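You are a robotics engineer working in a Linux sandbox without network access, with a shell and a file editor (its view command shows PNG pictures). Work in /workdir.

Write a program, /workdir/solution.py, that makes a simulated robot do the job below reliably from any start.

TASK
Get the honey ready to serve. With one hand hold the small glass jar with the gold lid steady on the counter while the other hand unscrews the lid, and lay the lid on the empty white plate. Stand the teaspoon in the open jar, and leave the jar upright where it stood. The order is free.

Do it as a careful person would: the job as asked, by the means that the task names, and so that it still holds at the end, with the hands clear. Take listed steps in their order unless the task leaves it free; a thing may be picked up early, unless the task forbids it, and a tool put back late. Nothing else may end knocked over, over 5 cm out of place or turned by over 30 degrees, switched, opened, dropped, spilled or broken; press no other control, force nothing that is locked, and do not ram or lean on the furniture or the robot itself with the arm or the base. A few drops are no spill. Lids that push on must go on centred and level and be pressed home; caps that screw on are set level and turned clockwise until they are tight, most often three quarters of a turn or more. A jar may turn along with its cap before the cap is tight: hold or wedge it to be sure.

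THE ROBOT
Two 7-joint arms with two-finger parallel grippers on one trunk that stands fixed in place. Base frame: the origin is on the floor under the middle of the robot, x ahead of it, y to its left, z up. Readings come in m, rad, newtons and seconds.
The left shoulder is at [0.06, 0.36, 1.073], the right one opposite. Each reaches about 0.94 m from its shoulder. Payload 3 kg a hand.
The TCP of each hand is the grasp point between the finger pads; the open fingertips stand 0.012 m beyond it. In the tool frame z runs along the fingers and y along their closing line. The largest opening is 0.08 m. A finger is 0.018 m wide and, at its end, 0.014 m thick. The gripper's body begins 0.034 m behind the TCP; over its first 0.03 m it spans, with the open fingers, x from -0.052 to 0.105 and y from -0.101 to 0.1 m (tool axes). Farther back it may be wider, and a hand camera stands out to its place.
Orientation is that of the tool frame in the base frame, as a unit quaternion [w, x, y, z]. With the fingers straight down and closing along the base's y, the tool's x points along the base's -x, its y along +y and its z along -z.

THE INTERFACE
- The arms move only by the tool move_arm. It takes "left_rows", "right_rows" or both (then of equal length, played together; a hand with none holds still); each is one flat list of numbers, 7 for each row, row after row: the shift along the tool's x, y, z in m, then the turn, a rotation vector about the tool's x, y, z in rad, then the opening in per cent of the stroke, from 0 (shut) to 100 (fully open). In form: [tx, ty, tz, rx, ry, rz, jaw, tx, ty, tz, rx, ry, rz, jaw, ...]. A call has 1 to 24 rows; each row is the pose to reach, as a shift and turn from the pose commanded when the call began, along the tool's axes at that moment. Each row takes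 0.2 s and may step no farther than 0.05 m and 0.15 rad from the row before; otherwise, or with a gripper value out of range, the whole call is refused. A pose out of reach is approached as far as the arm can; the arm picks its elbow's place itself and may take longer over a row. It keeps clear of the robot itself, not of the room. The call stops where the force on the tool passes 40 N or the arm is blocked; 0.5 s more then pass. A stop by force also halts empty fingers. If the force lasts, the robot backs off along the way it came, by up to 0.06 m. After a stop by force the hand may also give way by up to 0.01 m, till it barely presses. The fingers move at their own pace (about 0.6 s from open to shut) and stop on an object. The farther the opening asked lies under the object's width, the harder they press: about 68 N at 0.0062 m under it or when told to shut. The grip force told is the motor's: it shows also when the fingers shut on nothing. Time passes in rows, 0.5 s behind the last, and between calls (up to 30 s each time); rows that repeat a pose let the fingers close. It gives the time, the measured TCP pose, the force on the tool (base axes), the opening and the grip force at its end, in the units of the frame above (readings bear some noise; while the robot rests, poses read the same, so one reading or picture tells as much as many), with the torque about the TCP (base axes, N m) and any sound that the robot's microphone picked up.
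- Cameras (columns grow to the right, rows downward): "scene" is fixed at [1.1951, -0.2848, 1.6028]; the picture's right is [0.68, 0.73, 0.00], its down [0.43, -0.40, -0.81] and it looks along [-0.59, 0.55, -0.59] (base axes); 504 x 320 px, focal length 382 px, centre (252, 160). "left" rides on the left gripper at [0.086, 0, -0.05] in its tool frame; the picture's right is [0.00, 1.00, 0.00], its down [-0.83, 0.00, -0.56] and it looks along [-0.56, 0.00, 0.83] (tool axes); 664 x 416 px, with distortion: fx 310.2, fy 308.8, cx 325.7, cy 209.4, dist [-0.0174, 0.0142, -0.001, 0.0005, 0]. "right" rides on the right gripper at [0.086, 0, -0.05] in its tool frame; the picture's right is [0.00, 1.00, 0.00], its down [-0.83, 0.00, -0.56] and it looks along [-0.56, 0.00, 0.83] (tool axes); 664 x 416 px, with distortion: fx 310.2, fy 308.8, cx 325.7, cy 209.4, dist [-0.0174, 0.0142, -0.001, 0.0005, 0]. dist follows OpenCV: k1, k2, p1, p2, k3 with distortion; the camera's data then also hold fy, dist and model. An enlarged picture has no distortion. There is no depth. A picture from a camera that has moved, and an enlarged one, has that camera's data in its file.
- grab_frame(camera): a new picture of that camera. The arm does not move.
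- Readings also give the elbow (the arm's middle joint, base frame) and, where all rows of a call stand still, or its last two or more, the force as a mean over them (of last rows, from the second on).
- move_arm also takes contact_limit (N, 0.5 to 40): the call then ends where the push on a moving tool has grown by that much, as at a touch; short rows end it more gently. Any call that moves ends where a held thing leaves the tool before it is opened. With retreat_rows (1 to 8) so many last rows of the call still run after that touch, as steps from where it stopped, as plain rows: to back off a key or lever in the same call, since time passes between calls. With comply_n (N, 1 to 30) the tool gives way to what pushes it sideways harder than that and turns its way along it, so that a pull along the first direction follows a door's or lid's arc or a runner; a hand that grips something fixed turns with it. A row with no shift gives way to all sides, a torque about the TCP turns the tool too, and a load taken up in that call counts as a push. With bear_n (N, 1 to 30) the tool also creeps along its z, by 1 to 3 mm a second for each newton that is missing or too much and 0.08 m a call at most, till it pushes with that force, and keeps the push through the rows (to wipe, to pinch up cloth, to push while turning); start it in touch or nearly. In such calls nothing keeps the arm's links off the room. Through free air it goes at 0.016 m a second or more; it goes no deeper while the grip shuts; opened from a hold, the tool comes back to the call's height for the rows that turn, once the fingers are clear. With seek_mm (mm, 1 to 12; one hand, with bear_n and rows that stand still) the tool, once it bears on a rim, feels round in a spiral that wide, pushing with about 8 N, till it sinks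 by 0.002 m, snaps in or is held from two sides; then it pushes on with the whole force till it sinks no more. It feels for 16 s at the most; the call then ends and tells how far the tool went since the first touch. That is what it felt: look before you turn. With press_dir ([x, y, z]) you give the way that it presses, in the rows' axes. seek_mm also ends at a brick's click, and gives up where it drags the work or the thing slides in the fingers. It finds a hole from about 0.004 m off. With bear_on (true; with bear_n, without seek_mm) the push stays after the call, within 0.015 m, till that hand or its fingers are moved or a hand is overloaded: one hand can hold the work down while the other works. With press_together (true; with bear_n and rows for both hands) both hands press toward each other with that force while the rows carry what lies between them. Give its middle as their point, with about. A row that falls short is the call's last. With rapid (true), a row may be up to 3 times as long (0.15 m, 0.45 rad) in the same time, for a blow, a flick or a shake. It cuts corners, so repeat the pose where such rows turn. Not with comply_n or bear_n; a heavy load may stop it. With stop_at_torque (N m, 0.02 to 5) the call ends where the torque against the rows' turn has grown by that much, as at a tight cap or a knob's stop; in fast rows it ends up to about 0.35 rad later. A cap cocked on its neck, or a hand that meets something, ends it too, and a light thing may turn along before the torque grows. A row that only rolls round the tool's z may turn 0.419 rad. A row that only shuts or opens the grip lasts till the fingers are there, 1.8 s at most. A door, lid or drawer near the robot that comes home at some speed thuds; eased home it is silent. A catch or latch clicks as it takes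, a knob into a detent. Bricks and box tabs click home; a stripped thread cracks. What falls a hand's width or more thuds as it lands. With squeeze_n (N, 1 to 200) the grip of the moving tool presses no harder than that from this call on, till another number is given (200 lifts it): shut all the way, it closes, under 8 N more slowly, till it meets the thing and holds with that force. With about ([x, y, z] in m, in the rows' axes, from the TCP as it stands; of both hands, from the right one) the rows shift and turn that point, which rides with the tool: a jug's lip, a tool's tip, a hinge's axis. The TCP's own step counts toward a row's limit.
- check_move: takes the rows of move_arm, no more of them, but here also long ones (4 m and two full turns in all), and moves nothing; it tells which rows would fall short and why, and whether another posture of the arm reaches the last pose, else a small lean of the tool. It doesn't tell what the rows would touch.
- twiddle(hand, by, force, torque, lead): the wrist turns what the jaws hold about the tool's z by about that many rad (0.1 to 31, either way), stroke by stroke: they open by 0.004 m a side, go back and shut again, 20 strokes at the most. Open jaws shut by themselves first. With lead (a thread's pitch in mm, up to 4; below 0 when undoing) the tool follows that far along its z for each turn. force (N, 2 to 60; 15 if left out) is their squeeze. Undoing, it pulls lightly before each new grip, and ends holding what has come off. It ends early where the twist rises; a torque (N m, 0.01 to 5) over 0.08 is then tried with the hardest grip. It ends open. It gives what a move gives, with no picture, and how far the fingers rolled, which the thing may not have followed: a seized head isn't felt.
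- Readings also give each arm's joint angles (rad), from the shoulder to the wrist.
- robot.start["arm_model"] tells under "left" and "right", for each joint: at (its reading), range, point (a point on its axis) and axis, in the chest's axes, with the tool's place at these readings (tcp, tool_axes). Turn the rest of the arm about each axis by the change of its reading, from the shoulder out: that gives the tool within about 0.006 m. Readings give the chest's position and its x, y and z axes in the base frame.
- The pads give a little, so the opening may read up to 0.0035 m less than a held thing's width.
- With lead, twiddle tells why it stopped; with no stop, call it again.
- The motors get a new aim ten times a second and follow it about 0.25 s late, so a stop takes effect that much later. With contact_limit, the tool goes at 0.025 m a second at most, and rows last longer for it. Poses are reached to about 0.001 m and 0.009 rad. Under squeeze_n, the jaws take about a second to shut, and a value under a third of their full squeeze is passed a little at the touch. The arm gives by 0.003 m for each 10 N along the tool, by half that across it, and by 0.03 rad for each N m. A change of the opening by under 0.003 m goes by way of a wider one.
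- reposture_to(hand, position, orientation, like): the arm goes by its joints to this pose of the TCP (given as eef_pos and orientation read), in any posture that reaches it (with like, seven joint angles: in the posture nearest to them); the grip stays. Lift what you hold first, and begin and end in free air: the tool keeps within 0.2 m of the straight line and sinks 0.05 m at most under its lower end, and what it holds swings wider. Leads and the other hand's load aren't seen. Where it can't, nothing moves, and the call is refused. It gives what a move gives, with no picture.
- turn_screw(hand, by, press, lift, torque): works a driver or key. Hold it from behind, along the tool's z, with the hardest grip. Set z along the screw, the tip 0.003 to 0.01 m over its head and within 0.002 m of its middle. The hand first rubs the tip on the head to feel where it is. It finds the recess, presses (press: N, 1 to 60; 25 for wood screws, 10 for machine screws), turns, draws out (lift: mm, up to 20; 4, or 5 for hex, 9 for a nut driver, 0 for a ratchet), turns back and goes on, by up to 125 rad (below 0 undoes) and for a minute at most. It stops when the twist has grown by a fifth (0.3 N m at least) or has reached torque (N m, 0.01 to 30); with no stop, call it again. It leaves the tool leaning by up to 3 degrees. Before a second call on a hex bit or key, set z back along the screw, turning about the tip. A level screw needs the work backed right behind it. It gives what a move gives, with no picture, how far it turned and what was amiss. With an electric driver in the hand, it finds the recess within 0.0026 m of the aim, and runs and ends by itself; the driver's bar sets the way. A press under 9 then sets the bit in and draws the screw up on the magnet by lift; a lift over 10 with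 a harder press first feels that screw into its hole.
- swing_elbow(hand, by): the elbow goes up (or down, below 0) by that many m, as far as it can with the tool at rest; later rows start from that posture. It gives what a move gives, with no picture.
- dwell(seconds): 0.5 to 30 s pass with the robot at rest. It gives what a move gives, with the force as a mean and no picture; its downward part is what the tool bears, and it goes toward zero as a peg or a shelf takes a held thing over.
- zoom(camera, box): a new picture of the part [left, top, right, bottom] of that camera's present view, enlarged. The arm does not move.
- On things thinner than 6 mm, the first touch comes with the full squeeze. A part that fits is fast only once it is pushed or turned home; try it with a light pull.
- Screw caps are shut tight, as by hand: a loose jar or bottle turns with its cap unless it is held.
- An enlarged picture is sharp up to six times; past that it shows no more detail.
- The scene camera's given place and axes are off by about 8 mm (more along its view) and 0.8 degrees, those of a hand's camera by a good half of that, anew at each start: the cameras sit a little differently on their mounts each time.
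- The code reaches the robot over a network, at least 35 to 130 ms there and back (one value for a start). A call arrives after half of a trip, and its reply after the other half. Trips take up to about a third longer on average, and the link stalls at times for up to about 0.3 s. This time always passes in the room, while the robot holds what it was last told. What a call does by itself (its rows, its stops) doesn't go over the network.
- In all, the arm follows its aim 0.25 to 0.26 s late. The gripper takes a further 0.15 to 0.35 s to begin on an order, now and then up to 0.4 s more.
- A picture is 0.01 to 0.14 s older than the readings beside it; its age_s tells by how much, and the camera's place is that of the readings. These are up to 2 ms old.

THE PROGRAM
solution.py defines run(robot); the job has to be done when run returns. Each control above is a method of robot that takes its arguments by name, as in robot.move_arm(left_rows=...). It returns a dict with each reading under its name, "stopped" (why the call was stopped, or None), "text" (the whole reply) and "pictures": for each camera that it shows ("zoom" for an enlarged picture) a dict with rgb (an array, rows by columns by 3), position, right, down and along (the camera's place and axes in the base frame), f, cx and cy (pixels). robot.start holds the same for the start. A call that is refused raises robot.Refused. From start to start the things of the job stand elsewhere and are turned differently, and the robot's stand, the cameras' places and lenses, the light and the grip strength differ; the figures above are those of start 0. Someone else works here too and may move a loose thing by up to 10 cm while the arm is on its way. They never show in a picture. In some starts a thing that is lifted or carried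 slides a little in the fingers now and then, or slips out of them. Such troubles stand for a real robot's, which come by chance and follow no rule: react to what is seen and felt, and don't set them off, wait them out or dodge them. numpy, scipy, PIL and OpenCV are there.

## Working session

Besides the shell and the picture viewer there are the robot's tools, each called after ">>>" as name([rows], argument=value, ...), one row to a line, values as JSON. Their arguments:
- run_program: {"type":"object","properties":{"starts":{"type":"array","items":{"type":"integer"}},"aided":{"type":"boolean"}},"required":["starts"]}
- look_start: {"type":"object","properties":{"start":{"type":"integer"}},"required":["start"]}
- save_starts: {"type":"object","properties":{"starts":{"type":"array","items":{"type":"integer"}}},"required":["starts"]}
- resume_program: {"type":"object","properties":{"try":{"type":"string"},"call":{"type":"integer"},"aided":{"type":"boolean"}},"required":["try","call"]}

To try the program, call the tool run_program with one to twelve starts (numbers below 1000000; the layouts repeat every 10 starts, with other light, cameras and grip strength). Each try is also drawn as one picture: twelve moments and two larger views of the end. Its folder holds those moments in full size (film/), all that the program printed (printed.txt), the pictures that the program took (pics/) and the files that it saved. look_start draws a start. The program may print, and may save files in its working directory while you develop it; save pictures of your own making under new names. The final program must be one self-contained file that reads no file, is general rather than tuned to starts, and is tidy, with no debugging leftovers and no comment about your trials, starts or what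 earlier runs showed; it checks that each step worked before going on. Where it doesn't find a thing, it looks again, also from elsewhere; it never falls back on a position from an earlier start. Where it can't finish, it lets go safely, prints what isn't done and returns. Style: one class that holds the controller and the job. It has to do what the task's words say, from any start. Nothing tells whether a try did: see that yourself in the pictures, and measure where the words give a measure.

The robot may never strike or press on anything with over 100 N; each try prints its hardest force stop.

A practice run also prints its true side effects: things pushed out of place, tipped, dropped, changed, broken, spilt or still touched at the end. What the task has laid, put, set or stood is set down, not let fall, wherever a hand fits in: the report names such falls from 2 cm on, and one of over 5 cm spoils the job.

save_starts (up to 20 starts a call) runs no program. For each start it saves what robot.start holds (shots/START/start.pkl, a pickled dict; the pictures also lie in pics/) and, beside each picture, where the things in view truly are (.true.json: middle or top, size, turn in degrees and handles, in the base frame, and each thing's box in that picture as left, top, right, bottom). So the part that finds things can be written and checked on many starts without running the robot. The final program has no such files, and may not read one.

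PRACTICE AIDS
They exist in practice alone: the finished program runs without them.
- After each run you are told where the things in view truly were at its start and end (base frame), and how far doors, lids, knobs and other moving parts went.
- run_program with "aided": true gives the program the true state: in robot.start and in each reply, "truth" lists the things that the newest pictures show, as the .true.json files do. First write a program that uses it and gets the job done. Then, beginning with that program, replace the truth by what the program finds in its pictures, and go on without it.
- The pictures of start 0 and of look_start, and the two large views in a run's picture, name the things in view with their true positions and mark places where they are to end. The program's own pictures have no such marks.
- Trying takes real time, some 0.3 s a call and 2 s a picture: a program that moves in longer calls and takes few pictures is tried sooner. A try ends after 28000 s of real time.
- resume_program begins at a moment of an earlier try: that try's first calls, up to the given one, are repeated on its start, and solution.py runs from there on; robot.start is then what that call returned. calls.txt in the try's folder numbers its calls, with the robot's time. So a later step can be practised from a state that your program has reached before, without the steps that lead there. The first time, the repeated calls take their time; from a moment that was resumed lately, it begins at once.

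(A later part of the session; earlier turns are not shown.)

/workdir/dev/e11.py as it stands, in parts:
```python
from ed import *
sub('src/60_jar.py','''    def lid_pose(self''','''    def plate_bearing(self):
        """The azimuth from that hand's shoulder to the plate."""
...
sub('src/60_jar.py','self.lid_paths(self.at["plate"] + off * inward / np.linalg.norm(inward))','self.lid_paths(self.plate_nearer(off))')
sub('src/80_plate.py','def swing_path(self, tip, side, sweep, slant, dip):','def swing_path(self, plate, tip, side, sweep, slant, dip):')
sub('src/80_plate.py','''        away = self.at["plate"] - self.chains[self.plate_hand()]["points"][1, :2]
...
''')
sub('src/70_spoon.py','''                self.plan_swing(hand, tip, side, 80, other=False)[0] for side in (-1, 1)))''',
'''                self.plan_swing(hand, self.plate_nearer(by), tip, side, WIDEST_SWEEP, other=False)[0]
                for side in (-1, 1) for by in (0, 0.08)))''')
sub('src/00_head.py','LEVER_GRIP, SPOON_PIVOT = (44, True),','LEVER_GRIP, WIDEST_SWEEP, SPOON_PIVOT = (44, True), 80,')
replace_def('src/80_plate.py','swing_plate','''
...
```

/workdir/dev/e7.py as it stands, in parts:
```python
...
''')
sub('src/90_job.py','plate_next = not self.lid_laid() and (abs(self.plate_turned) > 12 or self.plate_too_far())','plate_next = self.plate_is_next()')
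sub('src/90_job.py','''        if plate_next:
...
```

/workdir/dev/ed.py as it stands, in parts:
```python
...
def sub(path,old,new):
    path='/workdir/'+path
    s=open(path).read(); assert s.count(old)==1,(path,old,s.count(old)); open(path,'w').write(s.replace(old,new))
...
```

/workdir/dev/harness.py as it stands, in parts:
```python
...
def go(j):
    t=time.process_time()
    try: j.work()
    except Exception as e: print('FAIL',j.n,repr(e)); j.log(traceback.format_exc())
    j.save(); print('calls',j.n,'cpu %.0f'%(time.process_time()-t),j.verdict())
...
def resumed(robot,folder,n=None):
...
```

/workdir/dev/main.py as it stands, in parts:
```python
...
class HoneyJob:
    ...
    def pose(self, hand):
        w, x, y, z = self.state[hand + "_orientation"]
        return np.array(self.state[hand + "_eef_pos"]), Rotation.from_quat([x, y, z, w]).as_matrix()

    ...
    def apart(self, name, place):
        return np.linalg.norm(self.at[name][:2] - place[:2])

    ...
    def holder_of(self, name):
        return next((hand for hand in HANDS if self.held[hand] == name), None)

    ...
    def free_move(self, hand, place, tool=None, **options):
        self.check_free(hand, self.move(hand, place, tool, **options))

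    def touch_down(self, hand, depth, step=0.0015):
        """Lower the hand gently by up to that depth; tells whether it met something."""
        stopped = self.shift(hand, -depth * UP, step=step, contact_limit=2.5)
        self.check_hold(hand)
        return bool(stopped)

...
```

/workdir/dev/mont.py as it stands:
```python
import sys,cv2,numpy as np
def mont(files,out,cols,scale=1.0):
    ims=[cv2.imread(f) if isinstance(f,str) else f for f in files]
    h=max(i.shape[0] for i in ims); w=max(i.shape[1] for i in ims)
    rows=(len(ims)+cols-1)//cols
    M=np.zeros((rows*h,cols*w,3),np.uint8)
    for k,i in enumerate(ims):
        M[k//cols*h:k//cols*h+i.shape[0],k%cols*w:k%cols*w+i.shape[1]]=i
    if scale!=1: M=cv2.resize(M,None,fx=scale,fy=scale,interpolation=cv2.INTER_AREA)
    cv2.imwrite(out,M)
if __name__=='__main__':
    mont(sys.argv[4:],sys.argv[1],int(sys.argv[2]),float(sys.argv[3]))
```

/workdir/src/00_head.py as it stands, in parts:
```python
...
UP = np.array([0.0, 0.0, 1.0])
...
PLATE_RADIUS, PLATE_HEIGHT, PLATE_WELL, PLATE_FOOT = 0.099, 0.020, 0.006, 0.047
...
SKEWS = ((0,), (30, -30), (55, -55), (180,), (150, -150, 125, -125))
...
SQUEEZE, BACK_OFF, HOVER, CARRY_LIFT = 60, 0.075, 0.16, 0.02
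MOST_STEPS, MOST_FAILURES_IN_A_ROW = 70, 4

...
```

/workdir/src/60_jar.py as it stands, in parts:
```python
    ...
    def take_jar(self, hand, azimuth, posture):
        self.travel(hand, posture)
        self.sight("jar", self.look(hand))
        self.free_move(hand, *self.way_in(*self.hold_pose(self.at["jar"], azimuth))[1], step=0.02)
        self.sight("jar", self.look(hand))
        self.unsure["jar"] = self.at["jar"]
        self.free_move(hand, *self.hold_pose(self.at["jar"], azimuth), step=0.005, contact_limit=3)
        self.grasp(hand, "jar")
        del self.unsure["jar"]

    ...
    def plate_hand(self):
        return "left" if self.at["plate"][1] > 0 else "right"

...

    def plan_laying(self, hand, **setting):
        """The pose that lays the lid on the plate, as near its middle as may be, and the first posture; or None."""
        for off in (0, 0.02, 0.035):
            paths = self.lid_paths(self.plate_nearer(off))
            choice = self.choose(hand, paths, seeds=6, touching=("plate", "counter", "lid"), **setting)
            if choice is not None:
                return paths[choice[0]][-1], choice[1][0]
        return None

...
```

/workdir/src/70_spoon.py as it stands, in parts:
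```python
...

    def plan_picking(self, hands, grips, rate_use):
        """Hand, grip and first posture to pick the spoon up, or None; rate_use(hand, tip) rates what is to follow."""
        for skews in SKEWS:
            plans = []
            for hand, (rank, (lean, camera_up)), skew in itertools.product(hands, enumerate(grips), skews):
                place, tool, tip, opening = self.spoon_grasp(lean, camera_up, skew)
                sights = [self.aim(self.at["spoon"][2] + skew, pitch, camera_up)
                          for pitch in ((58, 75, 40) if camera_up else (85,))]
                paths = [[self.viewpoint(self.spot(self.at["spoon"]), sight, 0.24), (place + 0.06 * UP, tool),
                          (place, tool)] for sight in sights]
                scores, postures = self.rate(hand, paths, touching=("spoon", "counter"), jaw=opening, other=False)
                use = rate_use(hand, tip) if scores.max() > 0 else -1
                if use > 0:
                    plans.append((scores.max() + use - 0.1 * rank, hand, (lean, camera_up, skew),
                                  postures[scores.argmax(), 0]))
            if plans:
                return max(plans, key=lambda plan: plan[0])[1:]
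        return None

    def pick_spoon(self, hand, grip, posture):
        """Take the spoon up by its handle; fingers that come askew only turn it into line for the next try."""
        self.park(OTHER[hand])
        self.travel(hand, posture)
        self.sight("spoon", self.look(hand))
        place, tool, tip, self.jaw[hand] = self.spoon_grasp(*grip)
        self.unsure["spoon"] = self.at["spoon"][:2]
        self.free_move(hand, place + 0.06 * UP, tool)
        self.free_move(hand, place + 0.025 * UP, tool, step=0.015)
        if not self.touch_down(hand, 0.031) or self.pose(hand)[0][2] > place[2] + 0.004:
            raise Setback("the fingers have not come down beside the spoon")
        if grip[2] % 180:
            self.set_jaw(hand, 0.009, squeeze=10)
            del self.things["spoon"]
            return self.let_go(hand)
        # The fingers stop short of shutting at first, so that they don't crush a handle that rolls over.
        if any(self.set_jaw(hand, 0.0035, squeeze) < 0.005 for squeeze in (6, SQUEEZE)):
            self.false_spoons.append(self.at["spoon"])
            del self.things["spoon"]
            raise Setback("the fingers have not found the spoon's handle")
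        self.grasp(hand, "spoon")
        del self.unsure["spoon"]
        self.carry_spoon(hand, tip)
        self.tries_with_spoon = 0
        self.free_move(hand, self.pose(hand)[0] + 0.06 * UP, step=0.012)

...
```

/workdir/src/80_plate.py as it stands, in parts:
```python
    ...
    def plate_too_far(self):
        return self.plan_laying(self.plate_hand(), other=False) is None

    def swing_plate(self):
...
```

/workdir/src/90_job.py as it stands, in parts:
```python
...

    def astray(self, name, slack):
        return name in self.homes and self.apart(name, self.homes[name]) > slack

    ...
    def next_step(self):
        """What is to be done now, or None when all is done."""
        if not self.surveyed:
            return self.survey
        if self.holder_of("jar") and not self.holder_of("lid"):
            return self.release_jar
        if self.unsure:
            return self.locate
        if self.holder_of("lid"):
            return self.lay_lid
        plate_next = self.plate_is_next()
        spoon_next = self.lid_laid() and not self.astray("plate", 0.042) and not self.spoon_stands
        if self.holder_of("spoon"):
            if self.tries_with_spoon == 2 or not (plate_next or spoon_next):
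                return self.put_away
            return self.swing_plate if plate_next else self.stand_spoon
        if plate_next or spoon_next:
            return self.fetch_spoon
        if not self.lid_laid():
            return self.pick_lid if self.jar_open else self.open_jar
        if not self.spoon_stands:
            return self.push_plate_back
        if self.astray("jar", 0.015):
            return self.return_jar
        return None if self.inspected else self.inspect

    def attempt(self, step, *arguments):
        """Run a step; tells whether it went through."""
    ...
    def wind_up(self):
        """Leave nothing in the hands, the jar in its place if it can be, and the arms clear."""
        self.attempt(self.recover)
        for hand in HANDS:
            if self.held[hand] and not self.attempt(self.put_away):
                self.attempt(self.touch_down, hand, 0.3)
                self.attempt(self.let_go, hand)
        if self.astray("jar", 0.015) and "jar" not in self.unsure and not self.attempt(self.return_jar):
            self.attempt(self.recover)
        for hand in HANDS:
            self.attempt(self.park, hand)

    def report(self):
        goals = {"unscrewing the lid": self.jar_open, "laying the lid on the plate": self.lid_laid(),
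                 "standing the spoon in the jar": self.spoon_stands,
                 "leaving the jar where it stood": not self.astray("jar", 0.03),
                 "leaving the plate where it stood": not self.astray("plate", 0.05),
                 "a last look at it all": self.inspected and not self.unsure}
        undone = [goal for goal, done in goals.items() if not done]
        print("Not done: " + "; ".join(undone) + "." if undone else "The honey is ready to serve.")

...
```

```bash
cd /workdir; cat dev/harness.py dev/ed.py dev/off.py dev/build.sh; ls runs | tail -30; du -sh runs; df -h /workdir | tail -1
```

```text
import sys,pickle,time,traceback,functools,os; sys.path.insert(0,'/workdir/dev')
from main import *
np.set_printoptions(precision=4,suppress=True,linewidth=200)
STEPS=('survey','open_jar','carry_jar','take_jar','unscrew','lay_lid','pick_spoon','stand_spoon','return_jar','locate','tour','pick_lid','swing_plate','push_plate_back','put_away','recover','inspect','move_jar','aim_spoon','release_jar','wind_up','found_at_jar','post_watcher','fetch_spoon','fetch_lever')
NAMES={'lid':'lid','jar':'honey jar','spoon':'teaspoon','plate':'side plate'}
class Dev(HoneyJob):
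    fault=None
    def __init__(s,robot):
        s.f=open('log.txt','w'); s.n=0; s.T={}; s.views=[]; s.tag=''; s.snaps={}; s.extra=[]
        super().__init__(robot); s.upd(robot.start)
    def log(s,*a): print('[%d %.0fs]'%(s.n,s.state['t']),*a,file=s.f,flush=True)
    def upd(s,r):
        t=r.get('truth')
        if t:
            for o in (t['things'] if isinstance(t,dict) else t):
                if 'centre' in o and o['name'] in NAMES.values():
                    new=(np.array(o['centre']),o['yaw'],o['tilt']); old=s.T.get(o['name'])
                    if old is None or np.linalg.norm(old[0]-new[0])>0.0015 or abs(old[1]-new[1])>2 or abs(old[2]-new[2])>1: s.log('   TRUTH',o['name'],*new)
                    s.T[o['name']]=new
    def call(s,control,**k):
        if s.fault: s.fault(s,control,k)
        try: r=super().call(control,**k)
        except s.robot.Refused as e:
            s.log('REFUSED',control,e); raise
        s.n+=1
        h=k.get('hand') or ('left' if 'left_rows' in k else 'right' if 'right_rows' in k else None)
        ex=[l[:70] for l in r['text'].split('\n') if not l.startswith(('left','right','chest','t:','taken','truth'))and 'times;' not in l and len(l)<400]
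        if h: s.log(control,h,{a:b for a,b in k.items() if a not in('left_rows','right_rows','hand','position','orientation','like','press_dir')},'p',s.pose(h)[0],'F',r[h+'_ft_force'],'T',r[h+'_torque'],'w',s.width(h),'clr',np.round(s.clearance(h,s.joints(h)),3).ravel(),ex or '')
        s.upd(r); return r
    def read_picture(s,cam,pic):
        v=super().read_picture(cam,pic); s.views.append((s.n,s.tag,v,dict(s.T),dict(s.held),s.jar_open,s.spoon_stands)); return v
    def save(s):
        pickle.dump((s.views,s.counter,s.mounts,getattr(s,'start0',None) or dict(s.robot.start),s.bare,s.front),open('views.pkl','wb')); pickle.dump(s.snaps,open('snaps.pkl','wb')); pickle.dump(s.extra,open('extra.pkl','wb'))
    def find_held_tip(s,empty,view,pose):
        r=super().find_held_tip(empty,view,pose); true=None
        if 'teaspoon' in s.T:
            p,t=pose; true=t.T@(s.T['teaspoon'][0]-p)
        ang=lambda v: None if v is None else (round(float(np.degrees(np.arctan2(v[0],v[2]))),1),round(float(np.linalg.norm(v)),4))
        s.log('    held_tip expected',ang(s.spoon_in_hand),'found',ang(r),'true centre',ang(true),'y',None if true is None else true[1].round(4),'score %.2f'%s.debug)
        s.extra.append(('tip',s.n,empty,view,pose,s.spoon_in_hand,true)); return r
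    def spoon_in_jar(s,view):
        r=super().spoon_in_jar(view); s.log('    spoon_in_jar',r,np.round(s.debug,3)); s.extra.append(('in',s.n,view,s.at['jar'],dict(s.T))); return r
    def plan_swing(s,*a,**k):
        r=super().plan_swing(*a,**k)
        if s.tag=='swing_plate': s.log('    plan_swing',np.round(r[0],2),np.round(s.debug),'turned %.0f'%s.plate_turned)
        return r
    def verdict(s):
        T=s.T
        if len(T)<4: return ''
        return 'TRUE lid-plate %.3f h %.3f tilt %d | spoon-jar %.3f h %.3f | jar tilt %d'%(np.linalg.norm((T['lid'][0]-T['side plate'][0])[:2]),T['lid'][0][2]-0.925,T['lid'][2],np.linalg.norm((T['teaspoon'][0]-T['honey jar'][0])[:2]),T['teaspoon'][0][2]-0.925,T['honey jar'][2])
def wrap(name):
    f=getattr(HoneyJob,name,None)
    if f is None: return
    def g(s,*a,**k):
        s.log('==',name,[x for x in a if isinstance(x,(str,int,float,np.number,tuple)) and name!='carry_jar'],list(s.unsure) if name=='locate' else ''); old=s.tag; s.tag=name
        s.snaps.setdefault(s.n,pickle.dumps({k:v for k,v in s.__dict__.items() if k not in('robot','f','views','snaps','debug','state','chains','maps','extra','fault','start0','tag')}))
        try: return f(s,*a,**k)
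        except Setback as e: s.log('SETBACK',name,e); raise
        finally: s.tag=old
    setattr(Dev,name,g)
for n in STEPS: wrap(n)
def wrapf(name,thing):
    f=getattr(HoneyJob,name)
    def g(s,views,*a,**k):
        s.debug=None; r=f(s,views,*a,**k)
        d=s.debug[:2] if isinstance(s.debug,tuple) else s.debug
        s.log('   ',name,len(views),'->',r,'score',None if d is None else np.round(d,2),'err mm',None if r is None or thing not in s.T else ((r[:2]-s.T[thing][0][:2])*1000).round(1))
        return r
    setattr(Dev,name,g)
for n,t in (('find_lid','lid'),('find_plate','side plate'),('find_spoon','teaspoon'),('find_mouth','honey jar')): wrapf(n,t)
def go(j):
    t=time.process_time()
    try: j.work()
    except Exception as e: print('FAIL',j.n,repr(e)); j.log(traceback.format_exc())
    j.save(); print('calls',j.n,'cpu %.0f'%(time.process_time()-t),j.verdict())
def run(robot): go(Dev(robot))

def resumed(robot,folder,n=None):
    import types
    views,counter,mounts,start,bare,front=pickle.load(open(f'/workdir/runs/{folder}/views.pkl','rb'))
    now=dict(robot.start); j=Dev(types.SimpleNamespace(start=start)); j.robot=robot; j.state.update(now)
    j.counter,j.mounts,j.bare,j.front=counter,mounts,bare,front
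    if n is not None:
        j.__dict__.update(pickle.loads(pickle.load(open(f'/workdir/runs/{folder}/snaps.pkl','rb'))[n]))
    j.start0=start; j.upd(now)
    return j
import re
def sub(path,old,new):
    path='/workdir/'+path
    s=open(path).read(); assert s.count(old)==1,(path,old,s.count(old)); open(path,'w').write(s.replace(old,new))
def replace_def(path,name,new):
    path='/workdir/'+path
    s=open(path).read()
    m=re.search(r'    def '+name+r'\(.*?(?=\n    def |\n    @|\n    # ---|\n\ndef |\Z)',s,re.S); assert m,name
    open(path,'w').write(s[:m.start()]+new.strip('\n')+'\n'+s[m.end():])
import sys,pickle,json,time,types; sys.path.insert(0,'/workdir/dev')
from main import *
from mont import mont
np.set_printoptions(precision=4,suppress=True,linewidth=200)
def truth(k):
    T={}
    for c in ('scene','left','right'):
        for o in json.load(open(f'/workdir/shots/{k%10}/pics/000_{c}.true.json'))['things']:
            if 'centre' in o: T[o['name']]=o
    return T
def load(k,run='011'):
    shots,start=pickle.load(open(f'/workdir/runs/{run}_start{k}/survey.pkl','rb'))
    j=HoneyJob(types.SimpleNamespace(start=start)); V=[]
    for c,p,st in shots:
        j.state.update(st); V.append(j.read_picture(c,p))
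    return j,V
def cal(k,run='011'):
    import os
    j,V=load(k,run); f=f'/workdir/dev/cal_{run}_{k}.pkl'
    if os.path.exists(f): j.counter,j.mounts=pickle.load(open(f,'rb'))
    else:
        j.calibrate(V[:3]); j.calibrate(V); pickle.dump((j.counter,j.mounts),open(f,'wb'))
    return j,V

def runviews(folder):
    views,counter,mounts,start,bare,front=pickle.load(open(f'/workdir/runs/{folder}/views.pkl','rb'))
    j=HoneyJob(types.SimpleNamespace(start=start)); j.counter,j.mounts,j.bare,j.front=counter,mounts,bare,front
    return j,views

def snap(folder,n):
    j,views=runviews(folder)
    S=pickle.load(open(f'/workdir/runs/{folder}/snaps.pkl','rb'))
    j.__dict__.update(pickle.loads(S[n])); return j,views
#!/bin/bash
cd /workdir; cat src/*.py > dev/main.py
034_start2
035_start2
036_start2
037_start2
038_start2
039_start2
040_start12
040_start2
041_start2
041_start22
041_start32
042_start22
043_start30
044_start31
044_start33
044_start34
044_start35
044_start36
044_start37
044_start38
044_start39
044_start40
045_start42
045_start52
046_start37
047_start37
048_start52
048_start62
049_start52
049_start62
4.9G	runs
/dev/vda        252G  6.5G   75G   8% /
```

```bash
cd /workdir; grep -v "reposture_to\|grab_frame\|dwell" runs/049_start62/log.txt | cut -c1-220 | tail -150
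```

```text
[131 211s] move_arm left {} p [0.9069 0.1478 1.0269] F [-0.7, 0.4, 0.1] T [-0.01, 0.0, 0.01] w 0.0068 clr [0.071 0.004] 
[131 211s]    TRUTH teaspoon [0.943 0.141 1.002] 2.0 100
[132 216s] move_arm left {'contact_limit': 8} p [0.956  0.1255 1.0034] F [0.4, 0.9, 1.5] T [0.01, -0.11, 0.03] w 0.0066 clr [ 0.048 -0.016] 
[132 216s]    TRUTH side plate [1.048 0.204 0.935] 115.0 0
[132 216s]    TRUTH teaspoon [0.993 0.12  0.981] 4.0 99
[133 219s] move_arm left {} p [0.9566 0.1213 1.0319] F [0.5, 0.5, -0.4] T [-0.02, 0.01, 0.04] w 0.0069 clr [0.061 0.011] 
[133 219s]    TRUTH teaspoon [0.993 0.116 1.008] 4.0 99
[136 220s]     find_plate 1 -> [1.048 0.204] score 0.89 err mm [0. 0.]
[136 220s] == swing_plate [] 
[136 220s]     plan_swing 2.81 [80. 35. 38.] turned 3
[137 223s]    TRUTH teaspoon [0.942 0.2   1.045] 14.0 87
[138 224s]    TRUTH teaspoon [0.9   0.247 1.035] 20.0 81
[139 226s]    TRUTH teaspoon [0.847 0.254 1.015] 24.0 74
[142 227s]     find_plate 1 -> [1.048 0.204] score 0.82 err mm [0. 0.]
[143 229s] move_arm left {} p [0.9119 0.2325 1.025 ] F [0.0, -0.5, -0.6] T [0.03, 0.02, 0.01] w 0.0069 clr [0.113 0.001] 
[143 229s]    TRUTH teaspoon [0.945 0.238 0.997] 24.0 74
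[146 230s]     held_tip expected (36.8, 0.1144) found (35.9, 0.1145) true centre (25.7, 0.0438) y 0.0005 score 0.57
[146 230s]     plan_swing 2.89 [80. 35. 38.] turned 3
[147 232s] move_arm left {} p [0.9127 0.2318 1.0278] F [-0.5, -0.3, 0.1] T [0.0, -0.02, 0.04] w 0.0069 clr [0.115 0.004] 
[147 232s]    TRUTH teaspoon [0.946 0.238 1.   ] 25.0 74
[148 237s] move_arm left {'contact_limit': 8} p [0.9667 0.2367 1.004 ] F [0.2, -0.5, -0.6] T [0.02, 0.0, 0.01] w 0.0069 clr [ 0.093 -0.016] 
[148 237s]    TRUTH teaspoon [1.    0.243 0.976] 25.0 74
[149 239s] move_arm left {} p [0.9667 0.2379 1.0319] F [0.5, -0.6, 0.4] T [0.01, 0.01, 0.0] w 0.0066 clr [0.12  0.009] 
[149 239s]    TRUTH teaspoon [0.996 0.242 1.006] 25.0 75
[152 240s]     find_plate 1 -> [1.046 0.204] score 0.84 err mm [-2.  1.]
[152 240s] == swing_plate [] 
[152 240s]     plan_swing 2.8 [80. 35. 38.] turned 1
[153 243s]    TRUTH teaspoon [0.987 0.248 1.025] 22.0 84
[154 244s]    TRUTH teaspoon [0.953 0.25  1.036] 22.0 84
[155 246s]    TRUTH teaspoon [0.839 0.25  1.018] 25.0 75
[158 247s]     find_plate 1 -> [1.046 0.204] score 0.82 err mm [-2.  1.]
[159 249s] move_arm left {} p [0.91   0.2305 1.0266] F [0.2, -0.7, 0.3] T [0.0, 0.01, 0.01] w 0.0063 clr [0.115 0.003] 
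[159 249s]    TRUTH teaspoon [0.937 0.233 1.003] 25.0 75
[162 250s]     held_tip expected (35.9, 0.1145) found (37.0, 0.1144) true centre (21.1, 0.036) y -0.0001 score 0.51
[162 250s]     plan_swing 2.88 [80. 35. 38.] turned 1
[163 252s] move_arm left {} p [0.911  0.2323 1.0269] F [1.2, 0.5, -0.4] T [-0.02, -0.01, 0.0] w 0.0063 clr [0.114 0.003] 
[164 257s] move_arm left {'contact_limit': 8} p [0.9627 0.2374 1.0028] F [0.4, -0.6, 0.5] T [0.0, 0.01, 0.01] w 0.0064 clr [ 0.092 -0.016] 
[164 257s]    TRUTH teaspoon [0.988 0.238 0.982] 23.0 76
[165 260s] move_arm left {} p [0.9665 0.2373 1.0319] F [-0.7, 0.1, -0.2] T [-0.02, -0.01, -0.02] w 0.0064 clr [0.119 0.009] 
[165 260s]    TRUTH teaspoon [0.992 0.238 1.011] 23.0 76
[168 261s]     find_plate 1 -> [1.046 0.204] score 0.84 err mm [-2.  1.]
[168 261s] == put_away [] 
[169 263s]    TRUTH teaspoon [0.938 0.245 1.033] 20.0 57
[170 264s]    TRUTH teaspoon [0.852 0.269 1.03 ] 15.0 40
[171 266s]    TRUTH teaspoon [0.808 0.282 1.034] 12.0 30
[172 267s]    TRUTH teaspoon [0.738 0.28  1.068] 0.0 15
[173 272s] move_arm left {'contact_limit': 2.5} p [0.7143 0.2803 0.9837] F [-0.9, -0.7, -1.1] T [0.0, -0.01, 0.01] w 0.0057 clr [0.092 0.021] 
[173 272s]    TRUTH teaspoon [0.734 0.28  0.967] -1.0 16
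[174 277s] move_arm left {'contact_limit': 2.5} p [0.7151 0.2798 0.9512] F [-0.7, 0.3, 2.0] T [-0.01, -0.13, 0.02] w 0.0059 clr [ 0.067 -0.012] 
[174 277s]    TRUTH teaspoon [0.735 0.28  0.937] 0.0 6
[175 279s] move_arm left {'contact_limit': 2.5} p [0.7153 0.2802 0.9437] F [-0.3, -0.1, 0.8] T [0.01, -0.04, 0.01] w 0.0059 clr [ 0.062 -0.02 ] ['stopped in row 6 (left hand): the force on the tool changed by as much']
[175 279s]    TRUTH teaspoon [0.735 0.28  0.932] 0.0 2
[176 281s] move_arm left {'squeeze_n': 200} p [0.7153 0.2802 0.9438] F [-0.5, 0.4, -0.5] T [-0.01, 0.0, 0.01] w 0.0237 clr [0.062 0.007] 
[176 281s]    TRUTH teaspoon [0.735 0.28  0.932] 0.0 0
[177 282s] move_arm left {} p [0.6663 0.2794 1.0005] F [0.2, -1.3, -0.1] T [-0.01, 0.03, -0.03] w 0.0237 clr [0.11  0.065] 
[178 284s] move_arm left {} p [0.6673 0.2804 1.0845] F [0.0, 0.3, 0.5] T [-0.04, -0.01, -0.01] w 0.0237 clr [0.192 0.149] 
[179 287s] move_arm left {'squeeze_n': 200} p [0.6674 0.2806 1.0844] F [0.0, 1.3, 0.2] T [0.01, -0.06, 0.0] w 0.0801 clr [0.191 0.149] 
[179 287s] == locate [] ['spoon']
[182 289s]     find_spoon 1 -> [0.7359 0.28   0.    ] score 2.98 err mm [ 0.9 -0. ]
[182 289s] == fetch_spoon [] 
[182 289s] == pick_spoon ['left', (44, True, 0)] 
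[186 299s]     find_spoon 1 -> [0.7379 0.28   0.    ] score 2.58 err mm [ 2.9 -0. ]
[187 304s] move_arm left {} p [0.6917 0.2812 0.9999] F [0.3, 1.2, 0.6] T [0.02, 0.03, 0.03] w 0.0297 clr [0.109 0.051] 
[188 305s] move_arm left {} p [0.6956 0.2791 0.965 ] F [0.9, 0.4, 1.0] T [0.02, 0.01, -0.01] w 0.0297 clr [0.09  0.017] 
[189 310s] move_arm left {'contact_limit': 2.5} p [0.6961 0.2775 0.9402] F [0.5, 0.3, 1.4] T [0.02, 0.0, -0.01] w 0.0297 clr [ 0.073 -0.003] ['stopped in row 19 (left hand): the force on the tool changed by as muc']
[190 313s] move_arm left {'squeeze_n': 6} p [0.6961 0.2775 0.9403] F [-0.1, -0.6, -1.0] T [-0.04, -0.02, -0.03] w 0.0069 clr [ 0.073 -0.01 ] 
[190 313s]    TRUTH teaspoon [0.735 0.278 0.932] 1.0 1
[191 314s] move_arm left {'squeeze_n': 60} p [0.6961 0.2775 0.9403] F [0.7, -0.1, 0.0] T [-0.01, -0.03, 0.0] w 0.0069 clr [ 0.073 -0.01 ] 
[192 316s] move_arm left {'squeeze_n': 60} p [0.6961 0.2775 0.9403] F [1.0, 0.2, -0.1] T [0.0, 0.01, -0.01] w 0.0069 clr [ 0.073 -0.01 ] 
[193 318s] move_arm left {} p [0.6965 0.2787 0.999 ] F [0.8, 0.0, -1.1] T [-0.01, 0.03, -0.01] w 0.0002 clr [0.106 0.048] ['stopped in row 6 (left hand): the held thing left the tool; the comman']
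[193 318s]    TRUTH teaspoon [0.73  0.281 0.932] -1.0 13
[193 318s] SETBACK pick_spoon the spoon has slipped out of the left hand
[193 318s] SETBACK fetch_spoon the spoon has slipped out of the left hand
[193 318s] == recover [] 
[194 320s] move_arm left {'squeeze_n': 200} p [0.6965 0.2787 0.999 ] F [0.0, 0.0, -0.6] T [-0.02, 0.05, 0.04] w 0.0178 clr [0.106 0.063] 
[195 322s] move_arm left {} p [0.6449 0.2786 1.0537] F [1.4, -0.3, -0.2] T [-0.03, 0.0, 0.06] w 0.0178 clr [0.145 0.117] 
[196 323s] move_arm left {} p [0.6434 0.279  1.0849] F [0.0, 0.5, 0.0] T [-0.03, 0.0, 0.01] w 0.0178 clr [0.173 0.149] 
[197 325s] move_arm left {'squeeze_n': 200} p [0.6436 0.2793 1.0851] F [0.5, 0.7, -1.3] T [-0.01, -0.02, 0.01] w 0.0797 clr [0.174 0.15 ] 
[197 325s] == locate [] ['spoon']
[200 327s]     find_spoon 1 -> [ 0.73    0.2807 -1.    ] score 2.83 err mm [-0.  -0.3]
[200 327s] == fetch_spoon [] 
[200 327s] == pick_spoon ['left', (44, True, 0)] 
[204 337s]     find_spoon 1 -> [0.73   0.2807 0.    ] score 3.5 err mm [-0.  -0.3]
[205 342s] move_arm left {} p [0.6843 0.2811 1.    ] F [-0.6, -0.3, 0.9] T [0.04, 0.0, -0.03] w 0.0297 clr [0.11 0.05] 
[206 343s] move_arm left {} p [0.6868 0.281  0.9642] F [0.0, -0.5, 0.0] T [-0.02, 0.0, -0.04] w 0.0297 clr [0.086 0.016] 
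[207 347s] move_arm left {'contact_limit': 2.5} p [0.6885 0.2802 0.9401] F [-0.1, -0.1, 0.7] T [-0.01, 0.02, -0.02] w 0.0297 clr [ 0.068 -0.001] ['stopped in row 19 (left hand): the force on the tool changed by as muc']
[208 351s] move_arm left {'squeeze_n': 6} p [0.6884 0.2799 0.9403] F [0.0, -0.1, -0.2] T [0.01, 0.0, 0.02] w 0.0074 clr [ 0.069 -0.01 ] 
[209 352s] move_arm left {'squeeze_n': 60} p [0.6884 0.2799 0.9403] F [-0.5, -0.2, 0.6] T [-0.01, 0.02, 0.01] w 0.0065 clr [ 0.069 -0.01 ] 
[210 354s] move_arm left {'squeeze_n': 60} p [0.6884 0.2799 0.9403] F [-0.8, 0.2, 0.5] T [0.02, 0.01, -0.01] w 0.0065 clr [ 0.069 -0.01 ] 
[211 355s] move_arm left {} p [0.6895 0.2806 0.9997] F [0.2, -0.4, -0.7] T [-0.01, -0.01, 0.02] w 0.0065 clr [0.109 0.048] 
[211 355s]    TRUTH teaspoon [0.731 0.28  0.992] -2.0 14
[211 355s] == swing_plate [] 
[211 355s]     plan_swing 2.81 [80. 35. 35.] turned 1
[212 358s]    TRUTH teaspoon [0.786 0.248 1.006] 17.0 52
[213 360s]    TRUTH teaspoon [0.842 0.257 1.013] 29.0 86
[216 361s]     find_plate 1 -> [1.046 0.204] score 0.83 err mm [-2.  1.]
[217 363s] move_arm left {} p [0.9071 0.2316 1.0204] F [0.0, 0.5, -0.6] T [0.0, 0.03, -0.04] w 0.0065 clr [0.092 0.   ] 
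[217 363s]    TRUTH teaspoon [0.94  0.242 0.995] 29.0 86
[220 364s]     held_tip expected (40.5, 0.1142) found (43.4, 0.114) true centre (35.2, 0.0429) y 0.0001 score 0.69
[220 364s]     plan_swing 2.89 [80. 35. 35.] turned 1
[221 366s] move_arm left {} p [0.9091 0.2313 1.0229] F [0.1, 0.2, -0.6] T [0.03, 0.01, -0.02] w 0.0065 clr [0.093 0.003] 
[221 366s]    TRUTH teaspoon [0.942 0.239 0.997] 26.0 88
[222 368s] move_arm left {'contact_limit': 8} p [0.9088 0.2315 0.9999] F [0.5, -0.3, -0.4] T [-0.01, 0.04, -0.02] w 0.0 clr [ 0.07  -0.016] ['stopped in row 8 (left hand): the held thing left the tool; the comman']
[222 368s]    TRUTH teaspoon [0.974 0.231 0.943] 33.0 159
[222 368s] SETBACK swing_plate the spoon has slipped out of the left hand
[222 368s] == recover [] 
[223 370s] move_arm left {'squeeze_n': 200} p [0.9088 0.2314 0.9994] F [0.5, -0.1, 0.3] T [-0.01, 0.02, -0.02] w 0.018 clr [0.07  0.023] 
[224 372s] move_arm left {} p [0.857  0.2617 1.0428] F [0.4, 0.2, 0.3] T [0.01, 0.03, 0.01] w 0.018 clr [0.112 0.066] 
[225 373s] move_arm left {} p [0.8547 0.265  1.0848] F [-0.7, -0.5, -0.7] T [-0.02, 0.0, 0.0] w 0.018 clr [0.155 0.108] 
[226 376s] move_arm left {'squeeze_n': 200} p [0.8547 0.2649 1.0847] F [-0.4, -0.9, 0.5] T [0.03, -0.02, -0.01] w 0.0799 clr [0.155 0.108] 
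[226 376s] == locate [] ['plate', 'spoon']
[229 377s]     find_plate 1 -> [1.046 0.204] score 0.82 err mm [-2.  1.]
[229 377s] == locate [] ['spoon']
[235 384s]     find_spoon 1 -> [ 0.9729  0.2301 36.    ] score 3.28 err mm [-1.1 -0.9]
[235 384s] == fetch_spoon [] 
[235 384s] SETBACK fetch_spoon the spoon is out of reach
[235 384s] == recover [] 
[235 384s] == fetch_spoon [] 
[235 384s] SETBACK fetch_spoon the spoon is out of reach
[235 384s] == recover [] 
[235 384s] == fetch_spoon [] 
[235 384s] SETBACK fetch_spoon the spoon is out of reach
[235 384s] == recover [] 
[235 384s] == fetch_spoon [] 
[235 384s] SETBACK fetch_spoon the spoon is out of reach
[235 384s] == recover [] 
[235 384s] == wind_up [] 
[235 384s] == recover [] 
[235 384s] == return_jar [] 
[235 384s] == carry_jar [] 
[235 384s] == take_jar ['left', np.int64(0)] 
[240 422s]     find_lid 1 -> [0.7995 0.0432] score [0.72 0.58] err mm [-0.5  0.2]
[241 424s] move_arm left {} p [0.722  0.0423 0.996 ] F [-0.2, 0.5, 0.2] T [0.03, 0.0, 0.01] w 0.0799 clr [0.046 0.027] 
[243 425s]     find_lid 1 -> [0.8011 0.0432] score [0.88 0.51] err mm [1.1 0.2]
[244 429s] move_arm left {'contact_limit': 3} p [0.7956 0.0437 0.9825] F [-0.2, 0.1, 0.9] T [-0.01, 0.01, 0.02] w 0.0799 clr [0.032 0.001] 
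[245 431s] move_arm left {'squeeze_n': 60} p [0.7964 0.0431 0.9833] F [0.6, 0.0, 0.1] T [0.0, 0.03, 0.0] w 0.0676 clr [ 0.033 -0.012] 
[246 433s] move_arm left {} p [0.7953 0.0435 1.0042] F [0.3, -0.3, -2.7] T [0.01, 0.02, -0.01] w 0.0676 clr [ 0.053 -0.012] 
[246 433s]    TRUTH honey jar [0.799 0.043 0.994] -78.0 0
[246 433s]    TRUTH lid [0.799 0.043 1.038] -78.0 0
[247 438s] move_arm left {'contact_limit': 4} p [0.8412 0.1364 1.0048] F [1.0, 0.0, -1.4] T [-0.02, 0.0, 0.03] w 0.0674 clr [ 0.055 -0.025] 
[247 438s]    TRUTH honey jar [0.846 0.136 0.989] -75.0 2
[247 438s]    TRUTH lid [0.847 0.136 1.034] -75.0 2
[248 441s] move_arm left {'contact_limit': 2.5} p [0.8428 0.136  0.9895] F [0.4, 0.1, 0.1] T [0.0, -0.13, 0.0] w 0.0674 clr [ 0.039 -0.025] ['stopped in row 13 (left hand): the force on the tool changed by as muc']
[248 441s]    TRUTH honey jar [0.848 0.136 0.974] -75.0 1
[248 441s]    TRUTH lid [0.849 0.136 1.018] -75.0 1
[249 442s] move_arm left {'squeeze_n': 200} p [0.8426 0.1351 0.9894] F [0.4, 0.1, 0.4] T [0.01, -0.02, 0.02] w 0.0799 clr [ 0.038 -0.025] 
[249 442s]    TRUTH honey jar [0.846 0.136 0.973] -75.0 0
[249 442s]    TRUTH lid [0.846 0.136 1.017] -75.0 0
[250 444s] move_arm left {} p [0.7669 0.1371 0.9993] F [0.0, -0.1, 0.0] T [0.01, 0.05, 0.0] w 0.0799 clr [0.048 0.012] 
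[251 446s] move_arm left {} p [0.7693 0.1344 1.0847] F [0.2, -0.2, -0.1] T [0.02, 0.0, 0.01] w 0.0799 clr [0.134 0.053] 
```

```bash
cd /workdir/dev; cat > e50.py <<'EOF'
from ed import *
# spoon lying on the plate
sub('src/70_spoon.py','''        for skews in SKEWS:
            plans = []
''','''        touching = ("spoon", "counter") + ("plate",) * self.spoon_on_plate()
        for skews in SKEWS:
            plans = []
''')
sub('src/70_spoon.py','''touching=("spoon", "counter"), jaw=opening, other=False)''','''touching=touching, jaw=opening, other=False)''')
sub('src/70_spoon.py','''    def plan_picking(self''','''    def spoon_on_plate(self):
        return bool(self.apart("plate", self.at["spoon"]) < PLATE_RADIUS + 0.02)

    def plan_picking(self''')
sub('src/70_spoon.py','''        self.free_move(hand, place + 0.025 * UP, tool, step=0.015)
        if not self.touch_down(hand, 0.031) or self.pose(hand)[0][2] > place[2] + 0.004:
''','''        highest = place[2] + 0.004 + PLATE_HEIGHT * self.spoon_on_plate()
        self.free_move(hand, place + 0.025 * UP, tool, step=0.015)
        if not self.touch_down(hand, 0.031) or self.pose(hand)[0][2] > highest:
''')
# hysteresis
sub('src/60_jar.py','''    def plan_laying(self, hand, **setting):
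        """The pose that lays the lid on the plate, as near its middle as may be, and the first posture; or None."""
        for off in (0, 0.02, 0.035):''','''    def plan_laying(self, hand, offs=(0, 0.02, 0.03, 0.04), **setting):
        """The pose that lays the lid on the plate, as near its middle as may be, and the first posture; or None."""
        for off in offs:''')
sub('src/80_plate.py','''        return self.plan_laying(self.plate_hand(), other=False) is None
''','''        """Whether the lid can't be laid; as long as the spoon is at hand, some reach to spare is asked for."""
        offs = (0, 0.024) if self.holder_of("spoon") else (0, 0.032)
        return self.plan_laying(self.plate_hand(), offs, other=False) is None
''')
sub('src/60_jar.py','step=0.005, contact_limit=3)','step=0.005, contact_limit=5)')
sub('src/90_job.py','''        if self.astray("jar", 0.015) and "jar" not in self.unsure and not self.attempt(self.return_jar):
            self.attempt(self.recover)
''','''        for name, put_back in (("plate", self.push_plate_back), ("jar", self.return_jar)):
            if self.astray(name) and name not in self.unsure and not (self.attempt(put_back)
                                                                      and self.attempt(self.locate)):
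                self.attempt(self.recover)
''')
sub('src/90_job.py','''    def astray(self, name, slack):
        return name in self.homes and self.apart(name, self.homes[name]) > slack''','''    def astray(self, name):
        return name in self.homes and self.apart(name, self.homes[name]) > HOME_SLACK[name]''')
sub('src/90_job.py','''not self.astray("plate", 0.042) and''','''not self.astray("plate") and''')
sub('src/90_job.py','''        if self.astray("jar", 0.015):''','''        if self.astray("jar"):''')
sub('src/90_job.py','''not self.astray("jar", 0.03)''','''not self.astray("jar")''')
sub('src/90_job.py','''not self.astray("plate", 0.05)''','''not self.astray("plate")''')
sub('src/90_job.py','''the jar in its place if it can be''','''the things in their places if it can be''')
sub('src/00_head.py','''MOST_STEPS,''','''HOME_SLACK = {"jar": 0.015, "plate": 0.042}
MOST_STEPS,''')
EOF
python e50.py && sh build.sh && cd .. && cat > solution.py <<'EOF'
import sys; sys.path.insert(0,'/workdir/dev')
from harness import *
def run(robot): go(resumed(robot,'049_start62',235))
EOF
grep -l "not where it was\|not to be seen where" runs/*/log.txt
```

```text
runs/026_start16/log.txt
runs/040_start12/log.txt
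runs/040_start2/log.txt
runs/044_start33/log.txt
```

>>> resume_program(try="049_start62", call=235, aided=true)

```text
start 62: the program ran to its end; ended at 1747 s after 583 calls; force stops 2, the hardest at 40 N; side effects: none; picture: runs/050_start62/film.png
truly, at the start (base frame, m): honey jar middle [0.844, 0.137, 0.973], turned -74.0 degrees; side plate middle [1.112, 0.196, 0.935], turned 111.0 degrees; teaspoon middle [0.677, -0.071, 0.932], turned -54.0 degrees; honey jar top [0.844, 0.137, 0.929], turned -74.0 degrees; lid middle [0.844, 0.137, 1.017], turned -74.0 degrees
truly, at the end (base frame, m): honey jar middle [0.844, 0.136, 0.973], turned -74.0 degrees; side plate middle [1.116, 0.195, 0.935], turned 133.0 degrees; teaspoon middle [0.987, 0.204, 0.933], turned 35.0 degrees; honey jar top [0.844, 0.136, 0.929], turned -74.0 degrees
truly, parts that move: middle unit top drawer slides from 0 (shut) to 480 (open) mm: 0 at the start, 0 to 0 on the way, 0 at the end; middle unit second drawer slides from 0 (shut) to 480 (open) mm: 0 at the start, 0 to 0 on the way, 0 at the end
Setback: the spoon is not where it was
Setback: the left hand was stopped: stopped in row 4 (left hand): the force on the tool changed by as much as was asked; the commanded pose now lies on the row's line, as far along as the tool got
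Setback: the plate is not where it was
Not done: unscrewing the lid; laying the lid on the plate; standing the spoon in the jar; a last look at it all.
calls 818 cpu 306 TRUE lid-plate 0.278 h 0.092 tilt 0 | spoon-jar 0.158 h 0.008 | jar tilt 0
```

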